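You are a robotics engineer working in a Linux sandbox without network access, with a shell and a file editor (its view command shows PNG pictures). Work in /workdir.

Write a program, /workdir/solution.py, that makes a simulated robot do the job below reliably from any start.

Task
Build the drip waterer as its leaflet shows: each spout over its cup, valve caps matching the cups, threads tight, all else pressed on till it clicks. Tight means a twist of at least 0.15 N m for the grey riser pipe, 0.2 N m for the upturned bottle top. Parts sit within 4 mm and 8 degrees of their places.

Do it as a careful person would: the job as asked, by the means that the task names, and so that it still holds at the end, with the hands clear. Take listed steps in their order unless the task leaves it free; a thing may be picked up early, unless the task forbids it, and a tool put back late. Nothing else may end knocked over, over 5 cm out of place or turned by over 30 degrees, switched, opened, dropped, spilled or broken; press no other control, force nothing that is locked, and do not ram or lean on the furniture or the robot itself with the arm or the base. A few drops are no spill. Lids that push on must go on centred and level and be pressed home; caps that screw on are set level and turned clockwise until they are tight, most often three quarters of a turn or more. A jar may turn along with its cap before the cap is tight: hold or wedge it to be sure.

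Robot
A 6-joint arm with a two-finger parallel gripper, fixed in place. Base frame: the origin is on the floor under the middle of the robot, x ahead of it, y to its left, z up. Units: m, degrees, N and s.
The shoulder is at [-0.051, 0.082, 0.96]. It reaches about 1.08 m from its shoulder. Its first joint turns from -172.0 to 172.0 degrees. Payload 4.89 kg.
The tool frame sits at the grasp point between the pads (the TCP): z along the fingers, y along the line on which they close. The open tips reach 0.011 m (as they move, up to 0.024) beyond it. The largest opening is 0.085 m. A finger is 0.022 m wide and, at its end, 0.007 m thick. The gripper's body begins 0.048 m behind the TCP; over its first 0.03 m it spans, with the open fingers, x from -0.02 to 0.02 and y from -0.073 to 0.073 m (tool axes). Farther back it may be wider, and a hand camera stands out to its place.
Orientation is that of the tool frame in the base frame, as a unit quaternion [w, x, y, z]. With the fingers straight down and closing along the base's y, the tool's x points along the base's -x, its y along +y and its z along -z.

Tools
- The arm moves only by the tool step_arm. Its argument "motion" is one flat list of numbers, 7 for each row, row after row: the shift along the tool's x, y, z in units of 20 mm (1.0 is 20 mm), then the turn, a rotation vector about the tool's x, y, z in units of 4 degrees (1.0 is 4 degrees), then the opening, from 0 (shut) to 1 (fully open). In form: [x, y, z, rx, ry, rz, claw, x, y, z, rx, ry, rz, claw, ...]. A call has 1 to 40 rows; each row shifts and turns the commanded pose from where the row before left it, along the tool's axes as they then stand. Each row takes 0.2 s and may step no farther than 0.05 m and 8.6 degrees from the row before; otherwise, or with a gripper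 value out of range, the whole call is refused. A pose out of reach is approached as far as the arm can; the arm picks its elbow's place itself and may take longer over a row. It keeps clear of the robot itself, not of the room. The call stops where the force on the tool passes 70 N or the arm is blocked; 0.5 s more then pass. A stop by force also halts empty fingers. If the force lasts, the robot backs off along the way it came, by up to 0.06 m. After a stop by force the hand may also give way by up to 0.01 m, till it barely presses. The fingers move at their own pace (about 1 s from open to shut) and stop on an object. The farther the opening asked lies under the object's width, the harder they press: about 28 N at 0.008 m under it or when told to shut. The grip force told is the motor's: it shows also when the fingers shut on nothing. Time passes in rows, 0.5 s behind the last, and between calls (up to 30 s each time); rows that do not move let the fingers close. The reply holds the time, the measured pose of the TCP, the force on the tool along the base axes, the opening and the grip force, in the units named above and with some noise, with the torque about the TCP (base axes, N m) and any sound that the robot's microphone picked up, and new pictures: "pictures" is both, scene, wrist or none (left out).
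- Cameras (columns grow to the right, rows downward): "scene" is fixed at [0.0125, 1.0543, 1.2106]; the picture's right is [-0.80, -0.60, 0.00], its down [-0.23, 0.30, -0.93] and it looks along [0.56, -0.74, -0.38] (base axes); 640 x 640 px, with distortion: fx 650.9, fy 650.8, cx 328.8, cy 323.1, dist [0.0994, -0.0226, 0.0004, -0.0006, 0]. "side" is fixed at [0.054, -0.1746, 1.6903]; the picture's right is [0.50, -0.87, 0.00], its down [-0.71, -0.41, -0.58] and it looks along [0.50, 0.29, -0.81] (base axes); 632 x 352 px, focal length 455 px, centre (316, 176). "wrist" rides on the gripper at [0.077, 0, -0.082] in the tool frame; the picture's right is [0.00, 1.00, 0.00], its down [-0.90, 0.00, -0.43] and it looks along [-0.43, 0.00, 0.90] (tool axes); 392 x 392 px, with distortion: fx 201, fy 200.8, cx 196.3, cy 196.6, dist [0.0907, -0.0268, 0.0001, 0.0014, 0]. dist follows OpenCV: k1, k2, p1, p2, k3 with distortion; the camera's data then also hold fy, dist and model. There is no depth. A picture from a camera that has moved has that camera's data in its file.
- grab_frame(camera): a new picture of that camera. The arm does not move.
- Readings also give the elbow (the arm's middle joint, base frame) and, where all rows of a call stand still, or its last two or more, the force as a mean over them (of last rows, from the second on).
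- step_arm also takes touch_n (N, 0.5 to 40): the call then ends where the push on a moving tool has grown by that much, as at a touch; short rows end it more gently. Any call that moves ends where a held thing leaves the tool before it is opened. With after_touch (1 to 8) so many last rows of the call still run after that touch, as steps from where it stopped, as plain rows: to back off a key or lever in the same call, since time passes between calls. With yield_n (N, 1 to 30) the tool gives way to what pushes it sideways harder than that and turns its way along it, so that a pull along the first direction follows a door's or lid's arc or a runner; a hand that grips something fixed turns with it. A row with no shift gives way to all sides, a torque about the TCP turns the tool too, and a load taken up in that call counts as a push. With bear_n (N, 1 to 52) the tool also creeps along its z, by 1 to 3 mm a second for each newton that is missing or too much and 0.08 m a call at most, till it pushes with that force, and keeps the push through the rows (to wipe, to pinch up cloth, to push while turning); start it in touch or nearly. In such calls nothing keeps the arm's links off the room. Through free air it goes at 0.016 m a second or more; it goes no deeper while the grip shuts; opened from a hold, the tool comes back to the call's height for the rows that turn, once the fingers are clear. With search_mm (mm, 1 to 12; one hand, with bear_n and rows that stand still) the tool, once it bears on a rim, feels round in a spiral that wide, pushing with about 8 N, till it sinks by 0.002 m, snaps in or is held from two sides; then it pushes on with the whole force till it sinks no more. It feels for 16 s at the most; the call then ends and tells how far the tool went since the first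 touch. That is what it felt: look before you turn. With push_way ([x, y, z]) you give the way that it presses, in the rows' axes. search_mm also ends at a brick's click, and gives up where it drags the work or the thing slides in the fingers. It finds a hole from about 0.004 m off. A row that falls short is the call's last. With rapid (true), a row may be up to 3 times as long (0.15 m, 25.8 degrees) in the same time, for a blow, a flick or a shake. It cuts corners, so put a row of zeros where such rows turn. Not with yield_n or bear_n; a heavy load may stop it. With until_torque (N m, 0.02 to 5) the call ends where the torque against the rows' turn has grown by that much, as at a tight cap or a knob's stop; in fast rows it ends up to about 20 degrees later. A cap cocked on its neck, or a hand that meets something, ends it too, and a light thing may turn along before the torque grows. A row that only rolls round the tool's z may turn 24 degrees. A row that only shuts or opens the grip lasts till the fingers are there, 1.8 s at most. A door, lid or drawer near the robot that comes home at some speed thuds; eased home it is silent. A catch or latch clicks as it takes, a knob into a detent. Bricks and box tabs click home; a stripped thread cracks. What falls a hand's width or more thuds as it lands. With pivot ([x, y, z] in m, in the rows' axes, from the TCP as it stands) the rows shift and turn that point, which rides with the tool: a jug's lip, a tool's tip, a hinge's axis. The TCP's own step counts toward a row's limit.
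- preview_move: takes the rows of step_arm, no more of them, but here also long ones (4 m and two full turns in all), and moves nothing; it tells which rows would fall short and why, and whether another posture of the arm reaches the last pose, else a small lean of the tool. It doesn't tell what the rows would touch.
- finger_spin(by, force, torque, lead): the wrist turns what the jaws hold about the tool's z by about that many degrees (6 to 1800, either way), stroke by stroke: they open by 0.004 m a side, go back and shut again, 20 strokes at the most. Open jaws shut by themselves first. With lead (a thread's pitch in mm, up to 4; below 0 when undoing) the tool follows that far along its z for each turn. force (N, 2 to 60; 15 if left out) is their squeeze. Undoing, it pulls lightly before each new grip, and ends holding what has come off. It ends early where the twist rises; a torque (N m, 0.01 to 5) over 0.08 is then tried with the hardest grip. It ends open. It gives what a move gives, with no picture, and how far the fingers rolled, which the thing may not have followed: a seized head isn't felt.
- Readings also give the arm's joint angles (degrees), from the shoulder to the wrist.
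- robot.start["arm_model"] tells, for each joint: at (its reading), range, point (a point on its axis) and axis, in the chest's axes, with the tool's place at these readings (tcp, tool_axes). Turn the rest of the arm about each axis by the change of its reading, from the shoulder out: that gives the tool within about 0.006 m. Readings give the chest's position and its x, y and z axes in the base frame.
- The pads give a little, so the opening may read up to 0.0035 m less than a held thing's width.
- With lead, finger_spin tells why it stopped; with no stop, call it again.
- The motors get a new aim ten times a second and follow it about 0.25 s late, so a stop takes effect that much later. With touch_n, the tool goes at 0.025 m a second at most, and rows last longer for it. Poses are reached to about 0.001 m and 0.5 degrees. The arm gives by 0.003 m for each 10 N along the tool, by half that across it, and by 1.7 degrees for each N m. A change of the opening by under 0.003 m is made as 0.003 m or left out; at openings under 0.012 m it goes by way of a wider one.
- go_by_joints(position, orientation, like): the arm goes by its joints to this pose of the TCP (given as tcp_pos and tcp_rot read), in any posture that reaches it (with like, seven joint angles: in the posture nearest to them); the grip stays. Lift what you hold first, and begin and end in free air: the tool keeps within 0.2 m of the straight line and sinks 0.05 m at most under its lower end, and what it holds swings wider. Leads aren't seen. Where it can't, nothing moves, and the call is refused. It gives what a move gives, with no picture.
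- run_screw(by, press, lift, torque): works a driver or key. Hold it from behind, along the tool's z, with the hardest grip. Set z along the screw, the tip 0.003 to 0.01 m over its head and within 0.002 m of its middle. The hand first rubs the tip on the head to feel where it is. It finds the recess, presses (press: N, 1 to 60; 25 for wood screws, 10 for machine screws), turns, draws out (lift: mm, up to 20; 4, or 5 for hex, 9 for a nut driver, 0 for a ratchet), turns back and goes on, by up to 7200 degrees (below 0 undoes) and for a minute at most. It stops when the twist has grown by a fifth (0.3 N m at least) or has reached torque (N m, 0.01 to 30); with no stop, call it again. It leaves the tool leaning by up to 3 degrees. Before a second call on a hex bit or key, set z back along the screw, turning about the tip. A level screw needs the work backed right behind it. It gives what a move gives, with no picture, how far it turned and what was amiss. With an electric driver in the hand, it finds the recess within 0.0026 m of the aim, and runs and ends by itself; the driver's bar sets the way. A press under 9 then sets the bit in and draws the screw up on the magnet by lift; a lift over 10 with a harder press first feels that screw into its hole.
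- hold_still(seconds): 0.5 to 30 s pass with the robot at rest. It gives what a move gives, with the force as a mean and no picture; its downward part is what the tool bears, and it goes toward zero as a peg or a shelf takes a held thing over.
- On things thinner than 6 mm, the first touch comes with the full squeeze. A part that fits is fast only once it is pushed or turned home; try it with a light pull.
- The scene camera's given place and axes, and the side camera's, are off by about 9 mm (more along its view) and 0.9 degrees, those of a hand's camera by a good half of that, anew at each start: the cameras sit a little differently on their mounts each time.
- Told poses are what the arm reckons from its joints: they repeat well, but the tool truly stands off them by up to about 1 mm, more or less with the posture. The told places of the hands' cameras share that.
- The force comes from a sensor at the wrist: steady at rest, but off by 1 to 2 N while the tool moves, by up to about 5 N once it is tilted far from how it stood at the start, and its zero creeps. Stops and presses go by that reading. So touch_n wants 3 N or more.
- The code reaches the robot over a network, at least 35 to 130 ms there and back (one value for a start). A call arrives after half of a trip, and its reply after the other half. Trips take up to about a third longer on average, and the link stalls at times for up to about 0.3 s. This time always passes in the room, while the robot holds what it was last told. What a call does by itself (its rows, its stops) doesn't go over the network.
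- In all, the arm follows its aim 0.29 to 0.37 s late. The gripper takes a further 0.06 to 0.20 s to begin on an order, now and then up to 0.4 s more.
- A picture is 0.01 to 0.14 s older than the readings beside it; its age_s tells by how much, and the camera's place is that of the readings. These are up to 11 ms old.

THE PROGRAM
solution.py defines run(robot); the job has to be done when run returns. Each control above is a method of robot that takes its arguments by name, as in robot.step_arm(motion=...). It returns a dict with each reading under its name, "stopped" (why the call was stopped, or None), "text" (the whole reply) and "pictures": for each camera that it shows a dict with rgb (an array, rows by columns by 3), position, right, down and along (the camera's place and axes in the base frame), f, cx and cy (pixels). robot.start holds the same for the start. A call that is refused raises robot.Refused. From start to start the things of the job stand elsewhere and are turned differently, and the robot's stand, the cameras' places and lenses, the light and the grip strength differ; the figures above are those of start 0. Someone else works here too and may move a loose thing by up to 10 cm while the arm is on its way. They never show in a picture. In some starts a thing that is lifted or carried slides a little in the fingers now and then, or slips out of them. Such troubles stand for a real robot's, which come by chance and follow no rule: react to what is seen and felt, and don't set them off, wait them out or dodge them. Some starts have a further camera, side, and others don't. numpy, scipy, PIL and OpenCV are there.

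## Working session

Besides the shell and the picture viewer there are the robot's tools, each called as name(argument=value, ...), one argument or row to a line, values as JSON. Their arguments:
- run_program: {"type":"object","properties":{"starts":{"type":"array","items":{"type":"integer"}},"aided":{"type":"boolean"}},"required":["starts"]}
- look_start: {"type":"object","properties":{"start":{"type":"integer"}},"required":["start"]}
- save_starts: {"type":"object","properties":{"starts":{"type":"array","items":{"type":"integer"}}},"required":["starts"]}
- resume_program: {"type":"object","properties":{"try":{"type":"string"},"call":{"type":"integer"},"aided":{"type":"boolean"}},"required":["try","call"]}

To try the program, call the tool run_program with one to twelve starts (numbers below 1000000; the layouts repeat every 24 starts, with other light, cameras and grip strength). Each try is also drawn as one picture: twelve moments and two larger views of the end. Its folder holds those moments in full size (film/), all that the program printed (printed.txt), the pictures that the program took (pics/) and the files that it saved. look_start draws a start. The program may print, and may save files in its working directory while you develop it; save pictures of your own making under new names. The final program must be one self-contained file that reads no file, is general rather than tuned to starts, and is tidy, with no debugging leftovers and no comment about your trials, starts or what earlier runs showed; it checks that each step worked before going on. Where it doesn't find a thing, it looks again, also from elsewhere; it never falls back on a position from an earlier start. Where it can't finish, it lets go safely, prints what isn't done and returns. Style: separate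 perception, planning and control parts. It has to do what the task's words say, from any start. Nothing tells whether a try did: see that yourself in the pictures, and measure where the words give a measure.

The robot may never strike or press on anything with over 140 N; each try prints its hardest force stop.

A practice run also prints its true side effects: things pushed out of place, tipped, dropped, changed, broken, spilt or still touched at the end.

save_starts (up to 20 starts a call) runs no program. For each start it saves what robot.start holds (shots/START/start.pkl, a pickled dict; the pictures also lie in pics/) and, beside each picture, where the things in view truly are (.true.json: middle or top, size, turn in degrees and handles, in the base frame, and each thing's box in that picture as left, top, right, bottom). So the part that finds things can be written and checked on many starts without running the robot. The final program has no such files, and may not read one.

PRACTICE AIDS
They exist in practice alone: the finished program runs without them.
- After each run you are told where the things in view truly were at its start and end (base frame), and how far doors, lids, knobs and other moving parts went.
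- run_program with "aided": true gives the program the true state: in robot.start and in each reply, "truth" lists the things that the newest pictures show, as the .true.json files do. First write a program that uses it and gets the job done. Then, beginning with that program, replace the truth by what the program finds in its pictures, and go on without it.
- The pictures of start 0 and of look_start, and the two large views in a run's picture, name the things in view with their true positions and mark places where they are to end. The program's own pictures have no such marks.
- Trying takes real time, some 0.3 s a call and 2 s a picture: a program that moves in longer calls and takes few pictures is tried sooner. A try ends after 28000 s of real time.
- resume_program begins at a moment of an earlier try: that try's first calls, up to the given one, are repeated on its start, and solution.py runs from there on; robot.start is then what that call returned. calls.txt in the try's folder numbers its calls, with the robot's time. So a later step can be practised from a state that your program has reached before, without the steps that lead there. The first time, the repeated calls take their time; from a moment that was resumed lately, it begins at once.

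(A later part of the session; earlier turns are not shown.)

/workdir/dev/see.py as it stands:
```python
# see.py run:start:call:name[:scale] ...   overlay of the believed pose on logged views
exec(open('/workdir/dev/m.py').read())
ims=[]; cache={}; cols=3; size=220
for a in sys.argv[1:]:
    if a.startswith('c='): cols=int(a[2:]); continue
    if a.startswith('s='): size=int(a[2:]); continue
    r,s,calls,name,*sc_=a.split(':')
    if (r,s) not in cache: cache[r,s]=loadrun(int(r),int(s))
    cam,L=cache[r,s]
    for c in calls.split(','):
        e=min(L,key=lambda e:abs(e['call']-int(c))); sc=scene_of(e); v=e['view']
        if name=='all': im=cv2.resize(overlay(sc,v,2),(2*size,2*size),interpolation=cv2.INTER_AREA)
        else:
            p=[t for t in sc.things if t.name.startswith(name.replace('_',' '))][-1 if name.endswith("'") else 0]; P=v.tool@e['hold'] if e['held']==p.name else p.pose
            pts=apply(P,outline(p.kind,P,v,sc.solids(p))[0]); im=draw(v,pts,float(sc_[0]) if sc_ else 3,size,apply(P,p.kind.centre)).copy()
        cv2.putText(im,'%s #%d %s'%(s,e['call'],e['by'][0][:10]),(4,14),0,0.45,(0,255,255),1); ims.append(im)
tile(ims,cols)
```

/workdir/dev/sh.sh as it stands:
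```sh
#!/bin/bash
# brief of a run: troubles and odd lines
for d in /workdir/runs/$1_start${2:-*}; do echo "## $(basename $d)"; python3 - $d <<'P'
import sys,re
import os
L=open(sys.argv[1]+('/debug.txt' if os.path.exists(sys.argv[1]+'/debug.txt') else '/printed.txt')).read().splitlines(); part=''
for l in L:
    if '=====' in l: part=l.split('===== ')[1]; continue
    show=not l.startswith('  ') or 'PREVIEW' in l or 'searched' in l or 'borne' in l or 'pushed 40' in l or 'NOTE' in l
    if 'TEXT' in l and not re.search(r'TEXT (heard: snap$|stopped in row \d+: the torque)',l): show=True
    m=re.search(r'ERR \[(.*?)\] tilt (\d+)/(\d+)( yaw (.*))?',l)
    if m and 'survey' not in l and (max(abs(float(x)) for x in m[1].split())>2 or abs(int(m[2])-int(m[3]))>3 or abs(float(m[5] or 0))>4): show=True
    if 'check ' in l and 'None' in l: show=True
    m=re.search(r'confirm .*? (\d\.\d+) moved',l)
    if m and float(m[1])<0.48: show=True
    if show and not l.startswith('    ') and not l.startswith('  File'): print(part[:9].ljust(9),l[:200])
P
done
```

run_program(
  starts=[5,6,7,8,9,10,11,12,13,14,15,16],
  aided=true,
)

```text
start 5: the program ran to its end; ended at 1372 s after 927 calls; force stops 0; side effects: dw bottle on the floor; picture: runs/021_start5/film.png
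truly, at the start (base frame, m): slate waterer base middle [0.665, 0.255, 0.749], turned -87.0 degrees; red succulent cup middle [0.547, -0.015, 0.757], turned 21.0 degrees; orange strainer middle [0.673, 0.638, 0.745], turned -170.0 degrees; blue succulent cup middle [0.497, 0.135, 0.757], turned -40.0 degrees; white succulent cup middle [0.46, 0.302, 0.757], turned 63.0 degrees; yellow succulent cup middle [0.447, 0.593, 0.757], turned -126.0 degrees; blue valve cap middle [0.53, 0.416, 0.73], turned 48.0 degrees; yellow valve cap middle [0.486, 0.475, 0.73], turned -163.0 degrees; copper spout middle [0.762, -0.11, 0.787], turned 176.0 degrees; copper spout middle [0.702, -0.106, 0.787], turned 176.0 degrees; copper spout middle [0.822, -0.114, 0.787], turned 176.0 degrees; white valve cap middle [0.446, 0.406, 0.73], turned -20.0 degrees; copper spout middle [0.882, -0.118, 0.787], turned 176.0 degrees; black drain cap middle [0.539, 0.212, 0.73], turned -67.0 degrees; grey riser pipe middle [0.596, 0.571, 0.735], turned 62.0 degrees; red valve cap middle [0.537, 0.342, 0.73], turned -146.0 degrees
truly, at the end (base frame, m): slate waterer base middle [0.665, 0.255, 0.749], turned -87.0 degrees; red succulent cup middle [0.611, 0.343, 0.775], turned -146.0 degrees; orange strainer middle [0.713, 0.422, 0.87], turned 146.0 degrees; blue succulent cup middle [0.618, 0.193, 0.775], turned -148.0 degrees; white succulent cup middle [0.621, 0.117, 0.775], turned -145.0 degrees; yellow succulent cup middle [0.614, 0.268, 0.775], turned -148.0 degrees; blue valve cap middle [0.723, 0.202, 0.775], turned 18.0 degrees; yellow valve cap middle [0.72, 0.277, 0.775], turned -175.0 degrees; copper spout middle [0.657, 0.199, 0.82], turned -87.0 degrees; copper spout middle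 [0.66, 0.124, 0.82], turned -87.0 degrees; copper spout middle [0.653, 0.274, 0.82], turned -87.0 degrees; white valve cap middle [0.727, 0.127, 0.775], turned -47.0 degrees; copper spout middle [0.65, 0.351, 0.82], turned -90.0 degrees; black drain cap middle [0.729, 0.079, 0.775], turned -79.0 degrees; grey riser pipe middle [0.713, 0.422, 0.819], turned 139.0 degrees; red valve cap middle [0.716, 0.352, 0.775], turned -100.0 degrees
END ['bottle top', 'lid'] robot 1372s real 969s cpu 51s pics 261

start 6: the program ran to its end; ended at 1297 s after 758 calls; force stops 0; side effects: none; picture: runs/021_start6/film.png
truly, at the start (base frame, m): slate waterer base middle [0.706, 0.287, 0.749], turned -91.0 degrees; red succulent cup middle [0.952, 0.109, 0.757], turned 7.0 degrees; orange strainer middle [0.592, 0.658, 0.74], turned -17.0 degrees; blue succulent cup middle [0.55, 0.246, 0.757], turned 120.0 degrees; white succulent cup middle [0.661, 0.561, 0.757], turned -11.0 degrees; yellow succulent cup middle [0.517, 0.629, 0.757], turned -80.0 degrees; blue valve cap middle [0.516, 0.151, 0.73], turned 16.0 degrees; yellow valve cap middle [0.545, 0.051, 0.73], turned -23.0 degrees; copper spout middle [0.692, -0.056, 0.787], turned 159.0 degrees; copper spout middle [0.636, -0.034, 0.787], turned 159.0 degrees; copper spout middle [0.748, -0.077, 0.787], turned 159.0 degrees; white valve cap middle [0.586, 0.603, 0.73], turned 50.0 degrees; copper spout middle [0.804, -0.099, 0.787], turned 159.0 degrees; black drain cap middle [0.838, 0.227, 0.73], turned -15.0 degrees; grey riser pipe middle [0.499, 0.388, 0.735], turned -38.0 degrees; red valve cap middle [0.588, 0.441, 0.73], turned 64.0 degrees
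truly, at the end (base frame, m): slate waterer base middle [0.706, 0.287, 0.749], turned -91.0 degrees; red succulent cup middle [0.658, 0.379, 0.775], turned -151.0 degrees; orange strainer middle [0.764, 0.452, 0.87], turned -45.0 degrees; blue succulent cup middle [0.656, 0.228, 0.775], turned -148.0 degrees; white succulent cup middle [0.656, 0.153, 0.775], turned -152.0 degrees; yellow succulent cup middle [0.656, 0.302, 0.775], turned -150.0 degrees; blue valve cap middle [0.762, 0.232, 0.775], turned 30.0 degrees; yellow valve cap middle [0.763, 0.307, 0.775], turned 6.0 degrees; copper spout middle [0.695, 0.232, 0.82], turned -91.0 degrees; copper spout middle [0.695, 0.157, 0.82], turned -90.0 degrees; copper spout middle [0.696, 0.307, 0.82], turned -90.0 degrees; white valve cap middle [0.761, 0.157, 0.775], turned 13.0 degrees; copper spout middle [0.697, 0.382, 0.82], turned -89.0 degrees; black drain cap middle [0.761, 0.109, 0.774], turned -33.0 degrees; grey riser pipe middle [0.764, 0.452, 0.819], turned 164.0 degrees; red valve cap middle [0.763, 0.382, 0.775], turned 45.0 degrees
END [] robot 1297s real 960s cpu 40s pics 190

start 7: the program ran to its end; ended at 1221 s after 877 calls; force stops 0; side effects: dw riser is still touched; picture: runs/021_start7/film.png
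truly, at the start (base frame, m): slate waterer base middle [0.555, 0.25, 0.749], turned -90.0 degrees; red succulent cup middle [0.317, 0.05, 0.757], turned -80.0 degrees; orange strainer middle [0.476, 0.531, 0.74], turned 138.0 degrees; blue succulent cup middle [0.389, -0.126, 0.757], turned 25.0 degrees; white succulent cup middle [0.462, 0.601, 0.757], turned 1.0 degrees; yellow succulent cup middle [0.338, 0.47, 0.757], turned 172.0 degrees; blue valve cap middle [0.412, 0.39, 0.73], turned 173.0 degrees; yellow valve cap middle [0.424, 0.045, 0.73], turned -125.0 degrees; copper spout middle [0.582, -0.123, 0.787], turned -150.0 degrees; copper spout middle [0.53, -0.153, 0.787], turned -150.0 degrees; copper spout middle [0.635, -0.094, 0.787], turned -150.0 degrees; white valve cap middle [0.749, 0.288, 0.73], turned 64.0 degrees; copper spout middle [0.687, -0.064, 0.787], turned -150.0 degrees; black drain cap middle [0.395, 0.136, 0.73], turned 71.0 degrees; grey riser pipe middle [0.394, 0.279, 0.735], turned 164.0 degrees; red valve cap middle [0.418, 0.207, 0.73], turned -156.0 degrees
truly, at the end (base frame, m): slate waterer base middle [0.555, 0.25, 0.749], turned -90.0 degrees; red succulent cup middle [0.505, 0.341, 0.775], turned -151.0 degrees; orange strainer middle [0.476, 0.531, 0.74], turned 138.0 degrees; blue succulent cup middle [0.505, 0.19, 0.775], turned -148.0 degrees; white succulent cup middle [0.505, 0.114, 0.775], turned -146.0 degrees; yellow succulent cup middle [0.505, 0.265, 0.775], turned -150.0 degrees; blue valve cap middle [0.611, 0.195, 0.775], turned 143.0 degrees; yellow valve cap middle [0.424, 0.045, 0.73], turned -125.0 degrees; copper spout middle [0.544, 0.195, 0.82], turned -90.0 degrees; copper spout middle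 [0.544, 0.12, 0.82], turned -90.0 degrees; copper spout middle [0.626, -0.114, 0.739], turned -26.0 degrees; white valve cap middle [0.611, 0.12, 0.775], turned 4.0 degrees; copper spout middle [0.544, 0.345, 0.82], turned -89.0 degrees; black drain cap middle [0.611, 0.072, 0.774], turned 75.0 degrees; grey riser pipe middle [0.394, 0.279, 0.735], turned 167.0 degrees; red valve cap middle [0.611, 0.345, 0.775], turned -157.0 degrees
END ['yellow valve cap', "yellow cup's spout", 'riser pipe', 'strainer', 'bottle top', 'lid'] robot 1221s real 857s cpu 51s pics 261

start 8: the program ran to its end; ended at 1109 s after 609 calls; force stops 0; side effects: none; picture: runs/021_start8/film.png
truly, at the start (base frame, m): slate waterer base middle [0.705, 0.25, 0.749], turned -90.0 degrees; red succulent cup middle [0.531, 0.177, 0.757], turned 41.0 degrees; orange strainer middle [0.547, 0.447, 0.74], turned 20.0 degrees; blue succulent cup middle [0.502, -0.07, 0.757], turned -89.0 degrees; white succulent cup middle [0.487, 0.529, 0.757], turned 171.0 degrees; yellow succulent cup middle [0.673, 0.656, 0.757], turned 130.0 degrees; blue valve cap middle [0.505, 0.392, 0.73], turned 131.0 degrees; yellow valve cap middle [0.516, 0.046, 0.73], turned 9.0 degrees; copper spout middle [0.806, -0.1, 0.787], turned 175.0 degrees; copper spout middle [0.746, -0.095, 0.787], turned 175.0 degrees; copper spout middle [0.866, -0.105, 0.787], turned 175.0 degrees; white valve cap middle [0.577, 0.25, 0.73], turned 84.0 degrees; copper spout middle [0.925, -0.111, 0.787], turned 175.0 degrees; black drain cap middle [0.589, 0.44, 0.73], turned 104.0 degrees; grey riser pipe middle [0.589, 0.552, 0.735], turned -88.0 degrees; red valve cap middle [0.903, 0.224, 0.73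], turned 46.0 degrees
truly, at the end (base frame, m): slate waterer base middle [0.705, 0.25, 0.749], turned -90.0 degrees; red succulent cup middle [0.655, 0.341, 0.775], turned -149.0 degrees; orange strainer middle [0.76, 0.415, 0.87], turned -2.0 degrees; blue succulent cup middle [0.656, 0.191, 0.775], turned -151.0 degrees; white succulent cup middle [0.655, 0.115, 0.775], turned -149.0 degrees; yellow succulent cup middle [0.656, 0.265, 0.775], turned -149.0 degrees; blue valve cap middle [0.761, 0.195, 0.775], turned 96.0 degrees; yellow valve cap middle [0.761, 0.27, 0.775], turned 36.0 degrees; copper spout middle [0.694, 0.195, 0.82], turned -90.0 degrees; copper spout middle [0.694, 0.12, 0.82], turned -90.0 degrees; copper spout middle [0.694, 0.27, 0.82], turned -89.0 degrees; white valve cap middle [0.761, 0.12, 0.775], turned 71.0 degrees; copper spout middle [0.694, 0.346, 0.82], turned -92.0 degrees; black drain cap middle [0.761, 0.072, 0.774], turned 90.0 degrees; grey riser pipe middle [0.761, 0.415, 0.819], turned -54.0 degrees; red valve cap middle [0.761, 0.345, 0.775], turned 23.0 degrees
END [] robot 1109s real 902s cpu 37s pics 141

start 9: the program ran to its end; ended at 1360 s after 925 calls; force stops 0; side effects: dw bottle is still touched; picture: runs/021_start9/film.png
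truly, at the start (base frame, m): slate waterer base middle [0.648, 0.169, 0.749], turned -92.0 degrees; red succulent cup middle [0.487, -0.084, 0.757], turned -81.0 degrees; orange strainer middle [0.56, 0.598, 0.74], turned -174.0 degrees; blue succulent cup middle [0.476, -0.194, 0.757], turned -115.0 degrees; white succulent cup middle [0.568, 0.491, 0.757], turned 126.0 degrees; yellow succulent cup middle [0.455, 0.559, 0.757], turned 80.0 degrees; blue valve cap middle [0.523, 0.409, 0.73], turned 176.0 degrees; yellow valve cap middle [0.821, 0.172, 0.73], turned 69.0 degrees; copper spout middle [0.692, -0.166, 0.787], turned -180.0 degrees; copper spout middle [0.632, -0.166, 0.787], turned -180.0 degrees; copper spout middle [0.752, -0.166, 0.787], turned -180.0 degrees; white valve cap middle [0.492, 0.267, 0.73], turned -8.0 degrees; copper spout middle [0.812, -0.165, 0.787], turned -180.0 degrees; black drain cap middle [0.405, 0.28, 0.73], turned -28.0 degrees; grey riser pipe middle [0.427, 0.343, 0.735], turned 8.0 degrees; red valve cap middle [0.479, 0.115, 0.73], turned 116.0 degrees
truly, at the end (base frame, m): slate waterer base middle [0.648, 0.169, 0.749], turned -92.0 degrees; red succulent cup middle [0.602, 0.262, 0.775], turned -154.0 degrees; orange strainer middle [0.711, 0.332, 0.87], turned 152.0 degrees; blue succulent cup middle [0.596, 0.112, 0.775], turned -153.0 degrees; white succulent cup middle [0.594, 0.037, 0.775], turned -151.0 degrees; yellow succulent cup middle [0.601, 0.186, 0.775], turned -149.0 degrees; blue valve cap middle [0.702, 0.112, 0.775], turned 145.0 degrees; yellow valve cap middle [0.705, 0.187, 0.775], turned 69.0 degrees; copper spout middle [0.635, 0.114, 0.82], turned -92.0 degrees; copper spout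 middle [0.504, -0.186, 0.727], turned 74.0 degrees; copper spout middle [0.638, 0.19, 0.82], turned -92.0 degrees; white valve cap middle [0.699, 0.037, 0.775], turned -18.0 degrees; copper spout middle [0.641, 0.264, 0.82], turned -92.0 degrees; black drain cap middle [0.697, -0.011, 0.774], turned -81.0 degrees; grey riser pipe middle [0.711, 0.332, 0.819], turned 170.0 degrees; red valve cap middle [0.708, 0.262, 0.775], turned 127.0 degrees
END ["white cup's spout", 'bottle top', 'lid'] robot 1360s real 992s cpu 49s pics 261

start 10: the program ran to its end; ended at 1096 s after 625 calls; force stops 0; side effects: none; picture: runs/021_start10/film.png
truly, at the start (base frame, m): slate waterer base middle [0.583, 0.233, 0.749], turned -95.0 degrees; red succulent cup middle [0.407, 0.098, 0.757], turned 136.0 degrees; orange strainer middle [0.463, 0.397, 0.74], turned -78.0 degrees; blue succulent cup middle [0.447, -0.116, 0.757], turned 114.0 degrees; white succulent cup middle [0.406, 0.522, 0.757], turned 152.0 degrees; yellow succulent cup middle [0.458, 0.62, 0.757], turned -169.0 degrees; blue valve cap middle [0.362, 0.285, 0.73], turned -25.0 degrees; yellow valve cap middle [0.401, 0.331, 0.73], turned 149.0 degrees; copper spout middle [0.613, -0.112, 0.787], turned -172.0 degrees; copper spout middle [0.553, -0.12, 0.787], turned -172.0 degrees; copper spout middle [0.672, -0.104, 0.787], turned -172.0 degrees; white valve cap middle [0.745, 0.263, 0.73], turned 48.0 degrees; copper spout middle [0.732, -0.095, 0.787], turned -172.0 degrees; black drain cap middle [0.779, 0.116, 0.73], turned 46.0 degrees; grey riser pipe middle [0.664, 0.48, 0.735], turned -27.0 degrees; red valve cap middle [0.413, 0.194, 0.73], turned 14.0 degrees
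truly, at the end (base frame, m): slate waterer base middle [0.584, 0.233, 0.749], turned -95.0 degrees; red succulent cup middle [0.543, 0.329, 0.775], turned -156.0 degrees; orange strainer middle [0.654, 0.393, 0.87], turned -122.0 degrees; blue succulent cup middle [0.529, 0.177, 0.775], turned -155.0 degrees; white succulent cup middle [0.524, 0.104, 0.775], turned -154.0 degrees; yellow succulent cup middle [0.536, 0.253, 0.775], turned -154.0 degrees; blue valve cap middle [0.635, 0.173, 0.775], turned -34.0 degrees; yellow valve cap middle [0.641, 0.248, 0.775], turned 116.0 degrees; copper spout middle [0.568, 0.18, 0.82], turned -96.0 degrees; copper spout middle [0.562, 0.105, 0.82], turned -95.0 degrees; copper spout middle [0.575, 0.255, 0.82], turned -97.0 degrees; white valve cap middle [0.628, 0.099, 0.775], turned 24.0 degrees; copper spout middle [0.582, 0.329, 0.82], turned -96.0 degrees; black drain cap middle [0.624, 0.051, 0.774], turned 42.0 degrees; grey riser pipe middle [0.654, 0.393, 0.819], turned -175.0 degrees; red valve cap middle [0.648, 0.323, 0.775], turned 11.0 degrees
END [] robot 1096s real 888s cpu 39s pics 140

start 11: the program ran to its end; ended at 1034 s after 576 calls; force stops 0; side effects: none; picture: runs/021_start11/film.png
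truly, at the start (base frame, m): slate waterer base middle [0.608, 0.197, 0.749], turned -91.0 degrees; red succulent cup middle [0.425, -0.087, 0.757], turned -178.0 degrees; orange strainer middle [0.358, 0.479, 0.74], turned -91.0 degrees; blue succulent cup middle [0.455, 0.09, 0.757], turned -88.0 degrees; white succulent cup middle [0.531, 0.479, 0.757], turned 10.0 degrees; yellow succulent cup middle [0.458, 0.238, 0.757], turned 64.0 degrees; blue valve cap middle [0.75, 0.155, 0.73], turned 160.0 degrees; yellow valve cap middle [0.355, 0.063, 0.73], turned -177.0 degrees; copper spout middle [0.574, -0.121, 0.787], turned 178.0 degrees; copper spout middle [0.514, -0.119, 0.787], turned 178.0 degrees; copper spout middle [0.634, -0.123, 0.787], turned 178.0 degrees; white valve cap middle [0.456, 0.022, 0.73], turned -75.0 degrees; copper spout middle [0.694, -0.125, 0.787], turned 178.0 degrees; black drain cap middle [0.793, 0.077, 0.73], turned 81.0 degrees; grey riser pipe middle [0.573, 0.584, 0.735], turned 95.0 degrees; red valve cap middle [0.438, 0.336, 0.73], turned -55.0 degrees
truly, at the end (base frame, m): slate waterer base middle [0.608, 0.197, 0.749], turned -91.0 degrees; red succulent cup middle [0.562, 0.289, 0.775], turned -152.0 degrees; orange strainer middle [0.669, 0.361, 0.87], turned -132.0 degrees; blue succulent cup middle [0.557, 0.138, 0.775], turned -150.0 degrees; white succulent cup middle [0.556, 0.063, 0.775], turned -149.0 degrees; yellow succulent cup middle [0.559, 0.214, 0.775], turned -152.0 degrees; blue valve cap middle [0.663, 0.14, 0.775], turned 158.0 degrees; yellow valve cap middle [0.665, 0.215, 0.775], turned -150.0 degrees; copper spout middle [0.596, 0.142, 0.82], turned -91.0 degrees; copper spout middle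 [0.594, 0.067, 0.82], turned -92.0 degrees; copper spout middle [0.598, 0.217, 0.82], turned -92.0 degrees; white valve cap middle [0.661, 0.065, 0.775], turned -62.0 degrees; copper spout middle [0.6, 0.292, 0.82], turned -91.0 degrees; black drain cap middle [0.66, 0.018, 0.774], turned 79.0 degrees; grey riser pipe middle [0.669, 0.36, 0.819], turned 164.0 degrees; red valve cap middle [0.667, 0.29, 0.775], turned -73.0 degrees
END [] robot 1033s real 837s cpu 35s pics 134

start 12: the program ran to its end; ended at 1076 s after 600 calls; force stops 0; side effects: none; picture: runs/021_start12/film.png
truly, at the start (base frame, m): slate waterer base middle [0.699, 0.242, 0.749], turned -93.0 degrees; red succulent cup middle [0.524, 0.025, 0.757], turned 116.0 degrees; orange strainer middle [0.542, 0.581, 0.74], turned 128.0 degrees; blue succulent cup middle [0.571, -0.127, 0.757], turned 129.0 degrees; white succulent cup middle [0.5, 0.466, 0.757], turned -151.0 degrees; yellow succulent cup middle [0.65, 0.578, 0.757], turned -62.0 degrees; blue valve cap middle [0.791, 0.486, 0.73], turned -76.0 degrees; yellow valve cap middle [0.481, 0.305, 0.73], turned 129.0 degrees; copper spout middle [0.849, -0.089, 0.787], turned 177.0 degrees; copper spout middle [0.789, -0.086, 0.787], turned 177.0 degrees; copper spout middle [0.909, -0.092, 0.787], turned 177.0 degrees; white valve cap middle [0.55, 0.268, 0.73], turned 59.0 degrees; copper spout middle [0.969, -0.095, 0.787], turned 177.0 degrees; black drain cap middle [0.554, 0.361, 0.73], turned 140.0 degrees; grey riser pipe middle [0.653, 0.492, 0.735], turned 174.0 degrees; red valve cap middle [0.54, 0.109, 0.73], turned 77.0 degrees
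truly, at the end (base frame, m): slate waterer base middle [0.699, 0.243, 0.749], turned -93.0 degrees; red succulent cup middle [0.656, 0.336, 0.775], turned -153.0 degrees; orange strainer middle [0.764, 0.404, 0.87], turned 98.0 degrees; blue succulent cup middle [0.645, 0.185, 0.775], turned -154.0 degrees; white succulent cup middle [0.641, 0.111, 0.775], turned -152.0 degrees; yellow succulent cup middle [0.65, 0.261, 0.775], turned -155.0 degrees; blue valve cap middle [0.752, 0.184, 0.775], turned -109.0 degrees; yellow valve cap middle [0.756, 0.259, 0.775], turned 122.0 degrees; copper spout middle [0.685, 0.187, 0.82], turned -92.0 degrees; copper spout middle [0.681, 0.114, 0.82], turned -94.0 degrees; copper spout middle [0.69, 0.263, 0.82], turned -94.0 degrees; white valve cap middle [0.747, 0.109, 0.775], turned 38.0 degrees; copper spout middle [0.968, -0.095, 0.787], turned 177.0 degrees; black drain cap middle [0.744, 0.062, 0.774], turned 115.0 degrees; grey riser pipe middle [0.765, 0.404, 0.819], turned -63.0 degrees; red valve cap middle [0.761, 0.334, 0.775], turned 89.0 degrees
END ["red cup's spout"] robot 1076s real 866s cpu 46s pics 142

start 13: the program ran to its end; ended at 1233 s after 866 calls; force stops 0; side effects: none; picture: runs/021_start13/film.png
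truly, at the start (base frame, m): slate waterer base middle [0.613, 0.295, 0.749], turned -91.0 degrees; red succulent cup middle [0.437, 0.051, 0.757], turned 147.0 degrees; orange strainer middle [0.493, 0.633, 0.74], turned -151.0 degrees; blue succulent cup middle [0.436, -0.16, 0.757], turned 136.0 degrees; white succulent cup middle [0.348, 0.413, 0.757], turned -113.0 degrees; yellow succulent cup middle [0.382, 0.613, 0.757], turned -162.0 degrees; blue valve cap middle [0.439, 0.413, 0.73], turned -94.0 degrees; yellow valve cap middle [0.573, 0.052, 0.73], turned -62.0 degrees; copper spout middle [0.62, -0.079, 0.787], turned -178.0 degrees; copper spout middle [0.56, -0.081, 0.787], turned -178.0 degrees; copper spout middle [0.68, -0.078, 0.787], turned -178.0 degrees; white valve cap middle [0.383, 0.21, 0.73], turned 82.0 degrees; copper spout middle [0.74, -0.076, 0.787], turned -178.0 degrees; black drain cap middle [0.46, 0.229, 0.73], turned 105.0 degrees; grey riser pipe middle [0.464, 0.321, 0.735], turned 80.0 degrees; red valve cap middle [0.47, 0.179, 0.73], turned 71.0 degrees
truly, at the end (base frame, m): slate waterer base middle [0.613, 0.295, 0.749], turned -91.0 degrees; red succulent cup middle [0.564, 0.385, 0.775], turned -148.0 degrees; orange strainer middle [0.493, 0.633, 0.74], turned -151.0 degrees; blue succulent cup middle [0.515, -0.262, 0.742], turned -84.0 degrees; white succulent cup middle [0.561, 0.162, 0.775], turned -153.0 degrees; yellow succulent cup middle [0.564, 0.312, 0.775], turned -151.0 degrees; blue valve cap middle [0.668, 0.239, 0.775], turned -113.0 degrees; yellow valve cap middle [0.669, 0.314, 0.775], turned -36.0 degrees; copper spout middle [0.62, -0.079, 0.787], turned -178.0 degrees; copper spout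 middle [0.56, -0.081, 0.787], turned -178.0 degrees; copper spout middle [0.603, 0.315, 0.82], turned -91.0 degrees; white valve cap middle [0.667, 0.164, 0.775], turned 64.0 degrees; copper spout middle [0.604, 0.39, 0.82], turned -91.0 degrees; black drain cap middle [0.46, 0.229, 0.73], turned 105.0 degrees; grey riser pipe middle [0.464, 0.321, 0.735], turned 80.0 degrees; red valve cap middle [0.671, 0.389, 0.775], turned 99.0 degrees
END ['blue cup', "blue cup's spout", "white cup's spout", 'drain cap', 'riser pipe', 'strainer', 'bottle top', 'lid'] robot 1232s real 839s cpu 36s pics 261

start 14: the program ran to its end; ended at 1065 s after 598 calls; force stops 0; side effects: none; picture: runs/021_start14/film.png
truly, at the start (base frame, m): slate waterer base middle [0.708, 0.233, 0.749], turned -88.0 degrees; red succulent cup middle [0.561, 0.066, 0.757], turned -58.0 degrees; orange strainer middle [0.577, 0.516, 0.74], turned 65.0 degrees; blue succulent cup middle [0.562, -0.07, 0.757], turned 150.0 degrees; white succulent cup middle [0.462, 0.168, 0.757], turned -84.0 degrees; yellow succulent cup middle [0.567, 0.699, 0.757], turned -33.0 degrees; blue valve cap middle [0.507, 0.471, 0.73], turned 37.0 degrees; yellow valve cap middle [0.838, 0.135, 0.73], turned 72.0 degrees; copper spout middle [0.762, -0.126, 0.787], turned -162.0 degrees; copper spout middle [0.705, -0.145, 0.787], turned -162.0 degrees; copper spout middle [0.819, -0.107, 0.787], turned -162.0 degrees; white valve cap middle [0.588, 0.208, 0.73], turned 27.0 degrees; copper spout middle [0.876, -0.088, 0.787], turned -162.0 degrees; black drain cap middle [0.53, 0.224, 0.73], turned -4.0 degrees; grey riser pipe middle [0.479, 0.342, 0.735], turned 130.0 degrees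; red valve cap middle [0.586, 0.288, 0.73], turned 156.0 degrees
truly, at the end (base frame, m): slate waterer base middle [0.707, 0.233, 0.749], turned -88.0 degrees; red succulent cup middle [0.654, 0.322, 0.775], turned -151.0 degrees; orange strainer middle [0.757, 0.4, 0.87], turned 44.0 degrees; blue succulent cup middle [0.66, 0.171, 0.775], turned -145.0 degrees; white succulent cup middle [0.663, 0.097, 0.775], turned -149.0 degrees; yellow succulent cup middle [0.658, 0.247, 0.775], turned -148.0 degrees; blue valve cap middle [0.765, 0.18, 0.775], turned 9.0 degrees; yellow valve cap middle [0.763, 0.255, 0.775], turned 94.0 degrees; copper spout middle [0.699, 0.177, 0.82], turned -88.0 degrees; copper spout middle [0.702, 0.102, 0.82], turned -88.0 degrees; copper spout middle [0.696, 0.252, 0.82], turned -88.0 degrees; white valve cap middle [0.768, 0.105, 0.775], turned 28.0 degrees; copper spout middle [0.693, 0.327, 0.82], turned -88.0 degrees; black drain cap middle [0.77, 0.057, 0.774], turned -18.0 degrees; grey riser pipe middle [0.757, 0.399, 0.819], turned 169.0 degrees; red valve cap middle [0.76, 0.33, 0.775], turned 165.0 degrees
END [] robot 1065s real 864s cpu 37s pics 140

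start 15: the program ran to its end; ended at 1050 s after 582 calls; force stops 0; side effects: none; picture: runs/021_start15/film.png
truly, at the start (base frame, m): slate waterer base middle [0.655, 0.32, 0.749], turned -93.0 degrees; red succulent cup middle [0.474, 0.113, 0.757], turned 81.0 degrees; orange strainer middle [0.4, 0.742, 0.74], turned -58.0 degrees; blue succulent cup middle [0.885, 0.274, 0.757], turned -5.0 degrees; white succulent cup middle [0.5, 0.588, 0.757], turned 0.0 degrees; yellow succulent cup middle [0.616, 0.578, 0.757], turned 94.0 degrees; blue valve cap middle [0.449, 0.408, 0.73], turned 150.0 degrees; yellow valve cap middle [0.503, 0.484, 0.73], turned 171.0 degrees; copper spout middle [0.662, -0.004, 0.787], turned -174.0 degrees; copper spout middle [0.602, -0.011, 0.787], turned -174.0 degrees; copper spout middle [0.721, 0.003, 0.787], turned -174.0 degrees; white valve cap middle [0.495, 0.365, 0.73], turned 92.0 degrees; copper spout middle [0.781, 0.01, 0.787], turned -174.0 degrees; black drain cap middle [0.856, 0.339, 0.73], turned -27.0 degrees; grey riser pipe middle [0.595, 0.836, 0.735], turned -118.0 degrees; red valve cap middle [0.453, 0.713, 0.73], turned 151.0 degrees
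truly, at the end (base frame, m): slate waterer base middle [0.655, 0.32, 0.749], turned -93.0 degrees; red succulent cup middle [0.609, 0.412, 0.775], turned -151.0 degrees; orange strainer middle [0.718, 0.483, 0.87], turned -99.0 degrees; blue succulent cup middle [0.603, 0.263, 0.775], turned -152.0 degrees; white succulent cup middle [0.6, 0.188, 0.775], turned -150.0 degrees; yellow succulent cup middle [0.606, 0.338, 0.775], turned -151.0 degrees; blue valve cap middle [0.708, 0.263, 0.775], turned 127.0 degrees; yellow valve cap middle [0.712, 0.338, 0.775], turned 150.0 degrees; copper spout middle [0.642, 0.266, 0.82], turned -92.0 degrees; copper spout middle [0.638, 0.19, 0.82], turned -92.0 degrees; copper spout middle [0.645, 0.341, 0.82], turned -94.0 degrees; white valve cap middle [0.705, 0.188, 0.775], turned 58.0 degrees; copper spout middle [0.649, 0.415, 0.82], turned -92.0 degrees; black drain cap middle [0.703, 0.14, 0.774], turned -49.0 degrees; grey riser pipe middle [0.718, 0.482, 0.819], turned -47.0 degrees; red valve cap middle [0.715, 0.413, 0.775], turned 143.0 degrees
END [] robot 1050s real 845s cpu 34s pics 137

start 16: the program ran to its end; ended at 1038 s after 577 calls; force stops 0; side effects: none; picture: runs/021_start16/film.png
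truly, at the start (base frame, m): slate waterer base middle [0.562, 0.215, 0.749], turned -90.0 degrees; red succulent cup middle [0.775, 0.091, 0.757], turned 52.0 degrees; orange strainer middle [0.492, 0.729, 0.74], turned -52.0 degrees; blue succulent cup middle [0.407, -0.017, 0.757], turned -160.0 degrees; white succulent cup middle [0.456, 0.527, 0.757], turned -133.0 degrees; yellow succulent cup middle [0.349, 0.606, 0.757], turned -88.0 degrees; blue valve cap middle [0.431, 0.323, 0.73], turned -103.0 degrees; yellow valve cap middle [0.416, 0.094, 0.73], turned 69.0 degrees; copper spout middle [0.615, -0.104, 0.787], turned -173.0 degrees; copper spout middle [0.556, -0.112, 0.787], turned -173.0 degrees; copper spout middle [0.675, -0.097, 0.787], turned -173.0 degrees; white valve cap middle [0.31, 0.445, 0.73], turned -19.0 degrees; copper spout middle [0.734, -0.089, 0.787], turned -173.0 degrees; black drain cap middle [0.325, -0.045, 0.73], turned -70.0 degrees; grey riser pipe middle [0.416, 0.412, 0.735], turned -102.0 degrees; red valve cap middle [0.322, 0.38, 0.73], turned -136.0 degrees
truly, at the end (base frame, m): slate waterer base middle [0.562, 0.215, 0.749], turned -90.0 degrees; red succulent cup middle [0.513, 0.306, 0.775], turned -148.0 degrees; orange strainer middle [0.617, 0.381, 0.87], turned -77.0 degrees; blue succulent cup middle [0.512, 0.156, 0.775], turned -151.0 degrees; white succulent cup middle [0.512, 0.08, 0.775], turned -150.0 degrees; yellow succulent cup middle [0.513, 0.231, 0.775], turned -150.0 degrees; blue valve cap middle [0.618, 0.161, 0.775], turned -90.0 degrees; yellow valve cap middle [0.618, 0.236, 0.775], turned 88.0 degrees; copper spout middle [0.552, 0.161, 0.82], turned -91.0 degrees; copper spout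 middle [0.552, 0.086, 0.82], turned -91.0 degrees; copper spout middle [0.552, 0.235, 0.82], turned -90.0 degrees; white valve cap middle [0.619, 0.086, 0.775], turned -66.0 degrees; copper spout middle [0.551, 0.31, 0.82], turned -89.0 degrees; black drain cap middle [0.619, 0.038, 0.774], turned -63.0 degrees; grey riser pipe middle [0.617, 0.381, 0.819], turned -45.0 degrees; red valve cap middle [0.618, 0.311, 0.775], turned -165.0 degrees
END [] robot 1038s real 836s cpu 33s pics 134
```

```bash
cd /workdir; for s in 5 7 9; do bash dev/sh.sh 021 $s | grep -v "searched for\|confirm" | cut -c1-190 | head -32; done
```

```text
## 021_start5
red valve   287s #177 pushed 40 [0.7162 0.3517 0.8088] ['snap']
yellow va   341s #209 pushed 40 [0.7205 0.2766 0.8084] ['snap']
yellow cu   535s #323 pushed 40 [0.6862 0.2762 0.8169] ['snap']
blue cup'   582s #350 pushed 40 [0.69   0.2017 0.8161] ['snap']
white cup   630s #377 pushed 40 [0.6896 0.1253 0.8184] ['snap']
strainer    897s #509 TEXT heard: thud
bottle to bottle top: it is not to be found
bottle to bottle top: it is not to be found
bottle to bottle top: it is not to be found
bottle to bottle top: it is not to be found
bottle to Traceback (most recent call last):
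bottle to KeyboardInterrupt
bottle to 
bottle to END ['bottle top', 'lid'] robot 1372s real 969s cpu 51s pics 261
## 021_start7
blue cup    185s #117 in hand 0.42 ERR [0.7 2.1 0.2] tilt 0/0 yaw -2.0
yellow va   305s #190 check yellow valve cap None NONE
yellow va yellow valve cap: it is no longer where it was
yellow va   323s #203 check yellow valve cap None NONE
yellow va yellow valve cap: it is no longer where it was
yellow va   341s #216 check yellow valve cap None NONE
yellow va yellow valve cap: it is no longer where it was
yellow va   359s #229 check yellow valve cap None NONE
yellow va yellow valve cap: it is no longer where it was
yellow va   376s #242 check yellow valve cap None NONE
yellow va yellow valve cap: it is no longer where it was
blue valv   431s #273 pushed 40 [0.6113 0.1951 0.8087] ['snap']
yellow cu   557s #352 TEXT stopped in row 4: the held thing left the tool; the commanded pose is now the measured one
yellow cu yellow cup's spout: it slipped out of the fingers
yellow cu yellow cup's spout: it is not to be found
yellow cu yellow cup's spout: it is not to be found
yellow cu yellow cup's spout: it is not to be found
yellow cu yellow cup's spout: it is not to be found
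white cup   1140s #827 pushed 40 [0.574  0.1205 0.8182] ['snap']
riser pip Traceback (most recent call last):
riser pip KeyboardInterrupt
riser pip 
riser pip END ['yellow valve cap', "yellow cup's spout", 'riser pipe', 'strainer', 'bottle top', 'lid'] robot 1221s real 857s cpu 51s pics 261
## 021_start9
red valve   290s #177 pushed 40 [0.7081 0.2615 0.8088] ['snap']
yellow va   342s #209 pushed 40 [0.7053 0.1866 0.8085] ['snap']
blue valv   396s #241 pushed 40 [0.7015 0.1109 0.8091] ['snap']
white val white valve cap: the fingers did not get hold of it
white cup   644s #397 TEXT stopped in row 4: the held thing left the tool; the commanded pose is now the measured one
white cup white cup's spout: it slipped out of the fingers
white cup white cup's spout: it is not to be found
white cup white cup's spout: it is not to be found
white cup white cup's spout: it is not to be found
white cup white cup's spout: it is not to be found
drain cap   1142s #825 pushed 40 [ 0.6973 -0.0115  0.808 ] ['snap']
bottle to Traceback (most recent call last):
bottle to KeyboardInterrupt
bottle to 
bottle to END ["white cup's spout", 'bottle top', 'lid'] robot 1360s real 992s cpu 49s pics 261
```

```bash
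cd /workdir; for s in 6 8 10 11 12 13 14 15 16; do bash dev/sh.sh 021 $s | grep -v "searched for\|pushed 40" | cut -c1-170 | head -14; done
```

```text
## 021_start6
yellow cu   154s #94 check yellow cup [-1.2  0.8  0. ] ERR [-1.1  2.4  0.2] tilt 0/0 yaw -0.5
drain cap   635s #384 confirm drain cap 0.39 moved [ 0.002  -0.0021  0.    ] ERR [ -0.5 363.4   0.2] tilt 0/0
drain cap   644s #393 confirm drain cap 0.35 moved [ 0.0017 -0.001   0.    ] ERR [ -0.5 363.4   0.2] tilt 0/0
drain cap   654s #402 confirm drain cap 0.37 moved [ 0.0012 -0.0007  0.    ] ERR [ -1.  363.9   0.2] tilt 0/0
drain cap   688s #421 confirm drain cap 0.4 moved [0.0021 0.0047 0.    ] ERR [  1.6 379.6   0.2] tilt 0/0
drain cap   698s #430 confirm drain cap 0.36 moved [0.0007 0.0025 0.    ] ERR [  2.4 384.3   0.2] tilt 0/0
drain cap   728s #451 confirm drain cap 0.47 moved [0.0017 0.0086 0.    ] ERR [-106.3  477.5    0.2] tilt 0/0
drain cap   736s #460 confirm drain cap 0.42 moved [0.0016 0.0076 0.    ] ERR [-106.9  474.     0.2] tilt 0/0
lid       END [] robot 1297s real 960s cpu 40s pics 190
## 021_start8
red valve   250s #159 check red valve cap None NONE
red valve red valve cap: it is no longer where it was
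red valve   262s #169 confirm red valve cap 0.0 moved [-0.0007  0.0045  0.    ] ERR [-40.5 -32.5   0. ] tilt 0/0
lid       END [] robot 1109s real 902s cpu 37s pics 141
## 021_start10
red cup     131s #87 check red cup [0. 0. 0.] ERR [-2.9 -0.1 -0.6] tilt 0/0 yaw -3.0
white cup   250s #162 check white cup [0. 0. 0.] ERR [-2.5 -1.3 -0.6] tilt 0/0 yaw -1.0
lid       END [] robot 1096s real 888s cpu 39s pics 140
## 021_start11
lid       END [] robot 1033s real 837s cpu 35s pics 134
## 021_start12
red cup's red cup's spout: there is no way to take it
red cup's red cup's spout: there is no way to take it
red cup's red cup's spout: there is no way to take it
red cup's red cup's spout: there is no way to take it
red cup's red cup's spout: there is no way to take it
lid       END ["red cup's spout"] robot 1076s real 866s cpu 46s pics 142
## 021_start13
red cup     102s #67 in hand 0.55 ERR [-0.4  2.2 -1.4] tilt 0/0 yaw -3.0
blue cup    180s #116 TEXT stopped in row 5: the held thing left the tool; the commanded pose is now the measured one
blue cup  blue cup: it slipped out of the fingers
blue cup    197s #126 confirm blue cup 0.03 moved [-0.0002 -0.0017  0.    ] ERR [-63.3  92.9 132.6] tilt 0/90 yaw 79.2
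blue cup    210s #135 confirm blue cup 0.16 moved [-0.0022 -0.0006  0.    ] ERR [-17.5   7.5  14. ] tilt 0/90 yaw -111.6
blue cup    222s #144 confirm blue cup 0.16 moved [-0.0025 -0.0009  0.    ] ERR [-17.8   7.1  14. ] tilt 0/90 yaw -111.0
blue cup    254s #162 confirm blue cup 0.16 moved [-0.0016  0.0014  0.    ] ERR [-4.  11.4 14. ] tilt 0/90 yaw 129.6
blue cup    266s #171 confirm blue cup 0.17 moved [-0.0001  0.0013  0.    ] ERR [-17.5   7.4  14. ] tilt 0/90 yaw -112.4
blue cup    304s #196 confirm blue cup 0.18 moved [-0.0028  0.0013  0.    ] ERR [-15.4   8.2  14. ] tilt 0/90 yaw -115.9
blue cup    316s #205 confirm blue cup 0.18 moved [-0.0033  0.0011  0.    ] ERR [-14.3   7.5  14. ] tilt 0/90 yaw -109.0
blue cup    413s #287 confirm blue cup 0.17 moved [-0.0088 -0.0004  0.    ] ERR [-11.1   8.1  14. ] tilt 0/90 yaw -111.4
blue cup    425s #296 confirm blue cup 0.16 moved [-0.0118  0.0015  0.    ] ERR [-11.2   8.3  14. ] tilt 0/90 yaw -109.8
blue cup  blue cup: it is not to be found
## 021_start14
lid       END [] robot 1065s real 864s cpu 37s pics 140
## 021_start15
lid       END [] robot 1050s real 845s cpu 34s pics 137
## 021_start16
lid       END [] robot 1038s real 836s cpu 33s pics 134
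```

```bash
cd /workdir; grep -B7 -A3 "left the tool" runs/021_start{7,9,13}/debug.txt | cut -d- -f2- | cut -c1-170; grep -B8 -A6 "thud" runs/021_start5/debug.txt | cut -c1-170; for x in "7 352" "9 397" "13 116"; do set -- $x; grep -A0 -E "^ *($(($2-2))|$(($2-1))|$2)[ :.]" runs/021_start$1/calls.txt | cut -c1-250; done; grep -B5 -A8 "did not get" runs/021_start9/debug.txt | cut -c1-150; grep -B3 "no longer" runs/021_start7/debug.txt | head -5
```

```text
  533s #335 checked 0.56 0.6 0.3
  533s #335 check red cup's spout [0. 0. 0.] ERR [ 0.6  0.2 -1.9] tilt 0/0 yaw -1.0
  533s #335 ===== yellow cup's spout
  547s #344 confirm yellow cup's spout 0.68 moved [ 0.     -0.0001  0.    ] ERR [ 1.3  0.2 -0.9] tilt 0/1 yaw -0.9
  551s #346 grasp (0.037, 0.006, 0.008, 12) 195
  551s #347 checked 0.59 0.74 0.6
  551s #347 check yellow cup's spout [ 0.5 -0.2  0. ] ERR [ 1.8 -0.  -0.9] tilt 0/1 yaw -0.9
runs/021_start7/debug.txt:  557s #352 TEXT stopped in row 4: the held thing left the tool; the commanded pose is now the measured one
yellow cup's spout: it slipped out of the fingers
  561s #353 ===== yellow cup's spout
  572s #362 confirm yellow cup's spout 0.14 moved [-0.0004  0.0003  0.    ] ERR [53.  29.5 28. ] tilt 0/1 yaw -1.1
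-
  620s #380 checked 0.6 0.61 0.3
  620s #380 check blue cup's spout [0. 0. 0.] ERR [ 0.4  0.1 -1.3] tilt 0/0 yaw -0.3
  620s #380 ===== white cup's spout
  633s #389 confirm white cup's spout 0.68 moved [ 0.     -0.0008  0.    ] ERR [ 0.1 -1.  -0.3] tilt 0/1 yaw 0.4
  638s #391 grasp (0.037, 0.006, 0.008, 0) 180
  638s #392 checked 0.48 0.6 1.6
  638s #392 check white cup's spout [0. 0. 0.] ERR [ 0.1 -1.  -0.3] tilt 0/1 yaw 0.4
runs/021_start9/debug.txt:  644s #397 TEXT stopped in row 4: the held thing left the tool; the commanded pose is now the measured one
white cup's spout: it slipped out of the fingers
  647s #398 ===== white cup's spout
  658s #407 confirm white cup's spout 0.05 moved [0.0023 0.0016 0.    ] ERR [129.2  20.5  88.7] tilt 0/93 yaw 108.0
-
  154s #97 checked 0.46 0.53 0.8
  154s #97 check yellow cup [0. 0. 0.] ERR [-0.6 -0.3 -1. ] tilt 0/0 yaw 0.1
  154s #97 ===== blue cup
  168s #106 confirm blue cup 0.62 moved [-0.0006  0.0001  0.    ] ERR [ 0.3 -0.4 -1. ] tilt 0/0 yaw -1.6
  172s #108 grasp (0.033, 0.009, 0.008, 0) 195
  172s #109 checked 0.51 0.59 0.9
  172s #109 check blue cup [0. 0. 0.] ERR [ 0.3 -0.4 -1. ] tilt 0/0 yaw -1.6
runs/021_start13/debug.txt:  180s #116 TEXT stopped in row 5: the held thing left the tool; the commanded pose is now the measured one
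blue cup: it slipped out of the fingers
  184s #117 ===== blue cup
  197s #126 confirm blue cup 0.03 moved [-0.0002 -0.0017  0.    ] ERR [-63.3  92.9 132.6] tilt 0/90 yaw 79.2
  871s #487 stroke 25 1.2 over seat 1.3 0.02 [0.01, -0.03, 0.27] [-0.2, -0.3, -1.0]
  874s #490 checked 0.48 0.53 0.9
  874s #490 check riser pipe [0. 0. 0.] ERR [ 0.2 -0.  -0.7] tilt 0/0
  874s #490 ===== strainer
  886s #499 confirm strainer 0.73 moved [-0.     -0.0001  0.0045] ERR [ 0.1  0.2 -0.7] tilt 3/4
  889s #501 grasp (0.034, 0.002, 0.008, 0) 75
  889s #502 checked 0.71 0.72 0.1
  889s #502 check strainer [0. 0. 0.] ERR [ 0.1  0.2 -0.7] tilt 3/4
  897s #509 TEXT heard: thud
  901s #510 in hand 0.31 ERR [ 0.6 -0.1 -1.2] tilt 0/1
  901s #510 checked 0.61 0.64 0.4
  901s #510 check base [ 0.4 -0.2  0. ] ERR [ 0.3 -0.6 -0.7] tilt 0/0 yaw -0.3
  910s #512 lowered [ 0.4 -0.3 -0.1] [-1.1, 0.0, 0.4]
  912s #515 checked 0.38 0.44 1.1
  912s #515 check strainer [0. 0. 0.] ERR [ 0.2 -0.  -1.2] tilt 0/0
350 557.3 s step_arm
351 557.4 s grab_frame
352 558.8 s step_arm
395 643.5 s step_arm
396 643.6 s grab_frame
397 645.1 s step_arm
114 180.5 s step_arm
115 180.7 s preview_move
116 182.2 s step_arm
  397s #243 ===== white valve cap
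  410s #252 confirm white valve cap 0.72 moved [-0.0008  0.0001  0.    ] ERR [ 0.5 -0.8  0.2] tilt 0/0
  414s #254 grasp (0.012, 0.004, 0.008, 0) 15
  414s #255 checked 0.66 0.67 0.5
  414s #255 check white valve cap [0. 0. 0.] ERR [ 0.5 -0.8  0.2] tilt 0/0
white valve cap: the fingers did not get hold of it
  422s #259 ===== white valve cap
  434s #268 confirm white valve cap 0.0 moved [0. 0. 0.] ERR [-38.5  46.2   0.2] tilt 0/0
  434s #268 searched for white valve cap 0.76 [0.531 0.22  0.72 ]
  447s #277 confirm white valve cap 0.8 moved [ 0.     -0.0001  0.    ] ERR [-0.  -0.3  0.2] tilt 0/0
  451s #279 grasp (0.012, 0.004, 0.008, 0) 15
  451s #280 checked 0.71 0.69 0.1
  451s #280 check white valve cap [0. 0. 0.] ERR [-0.  -0.3  0.2] tilt 0/0
  464s #288 in hand 0.53 ERR [ 0.4 -0.2 -1. ] tilt 0/0
  305s #189 grasp (0.012, 0.004, 0.008, 0) 345
  305s #190 checked 0.12 0.11 0.3
  305s #190 check yellow valve cap None NONE
yellow valve cap: it is no longer where it was
--
```

```bash
cd /workdir; python dev/see.py 21:7:190:yellow_valve:5 21:5:499,502:all 21:7:356,359,362:all s=170 c=3
```

```text
(no output)
```

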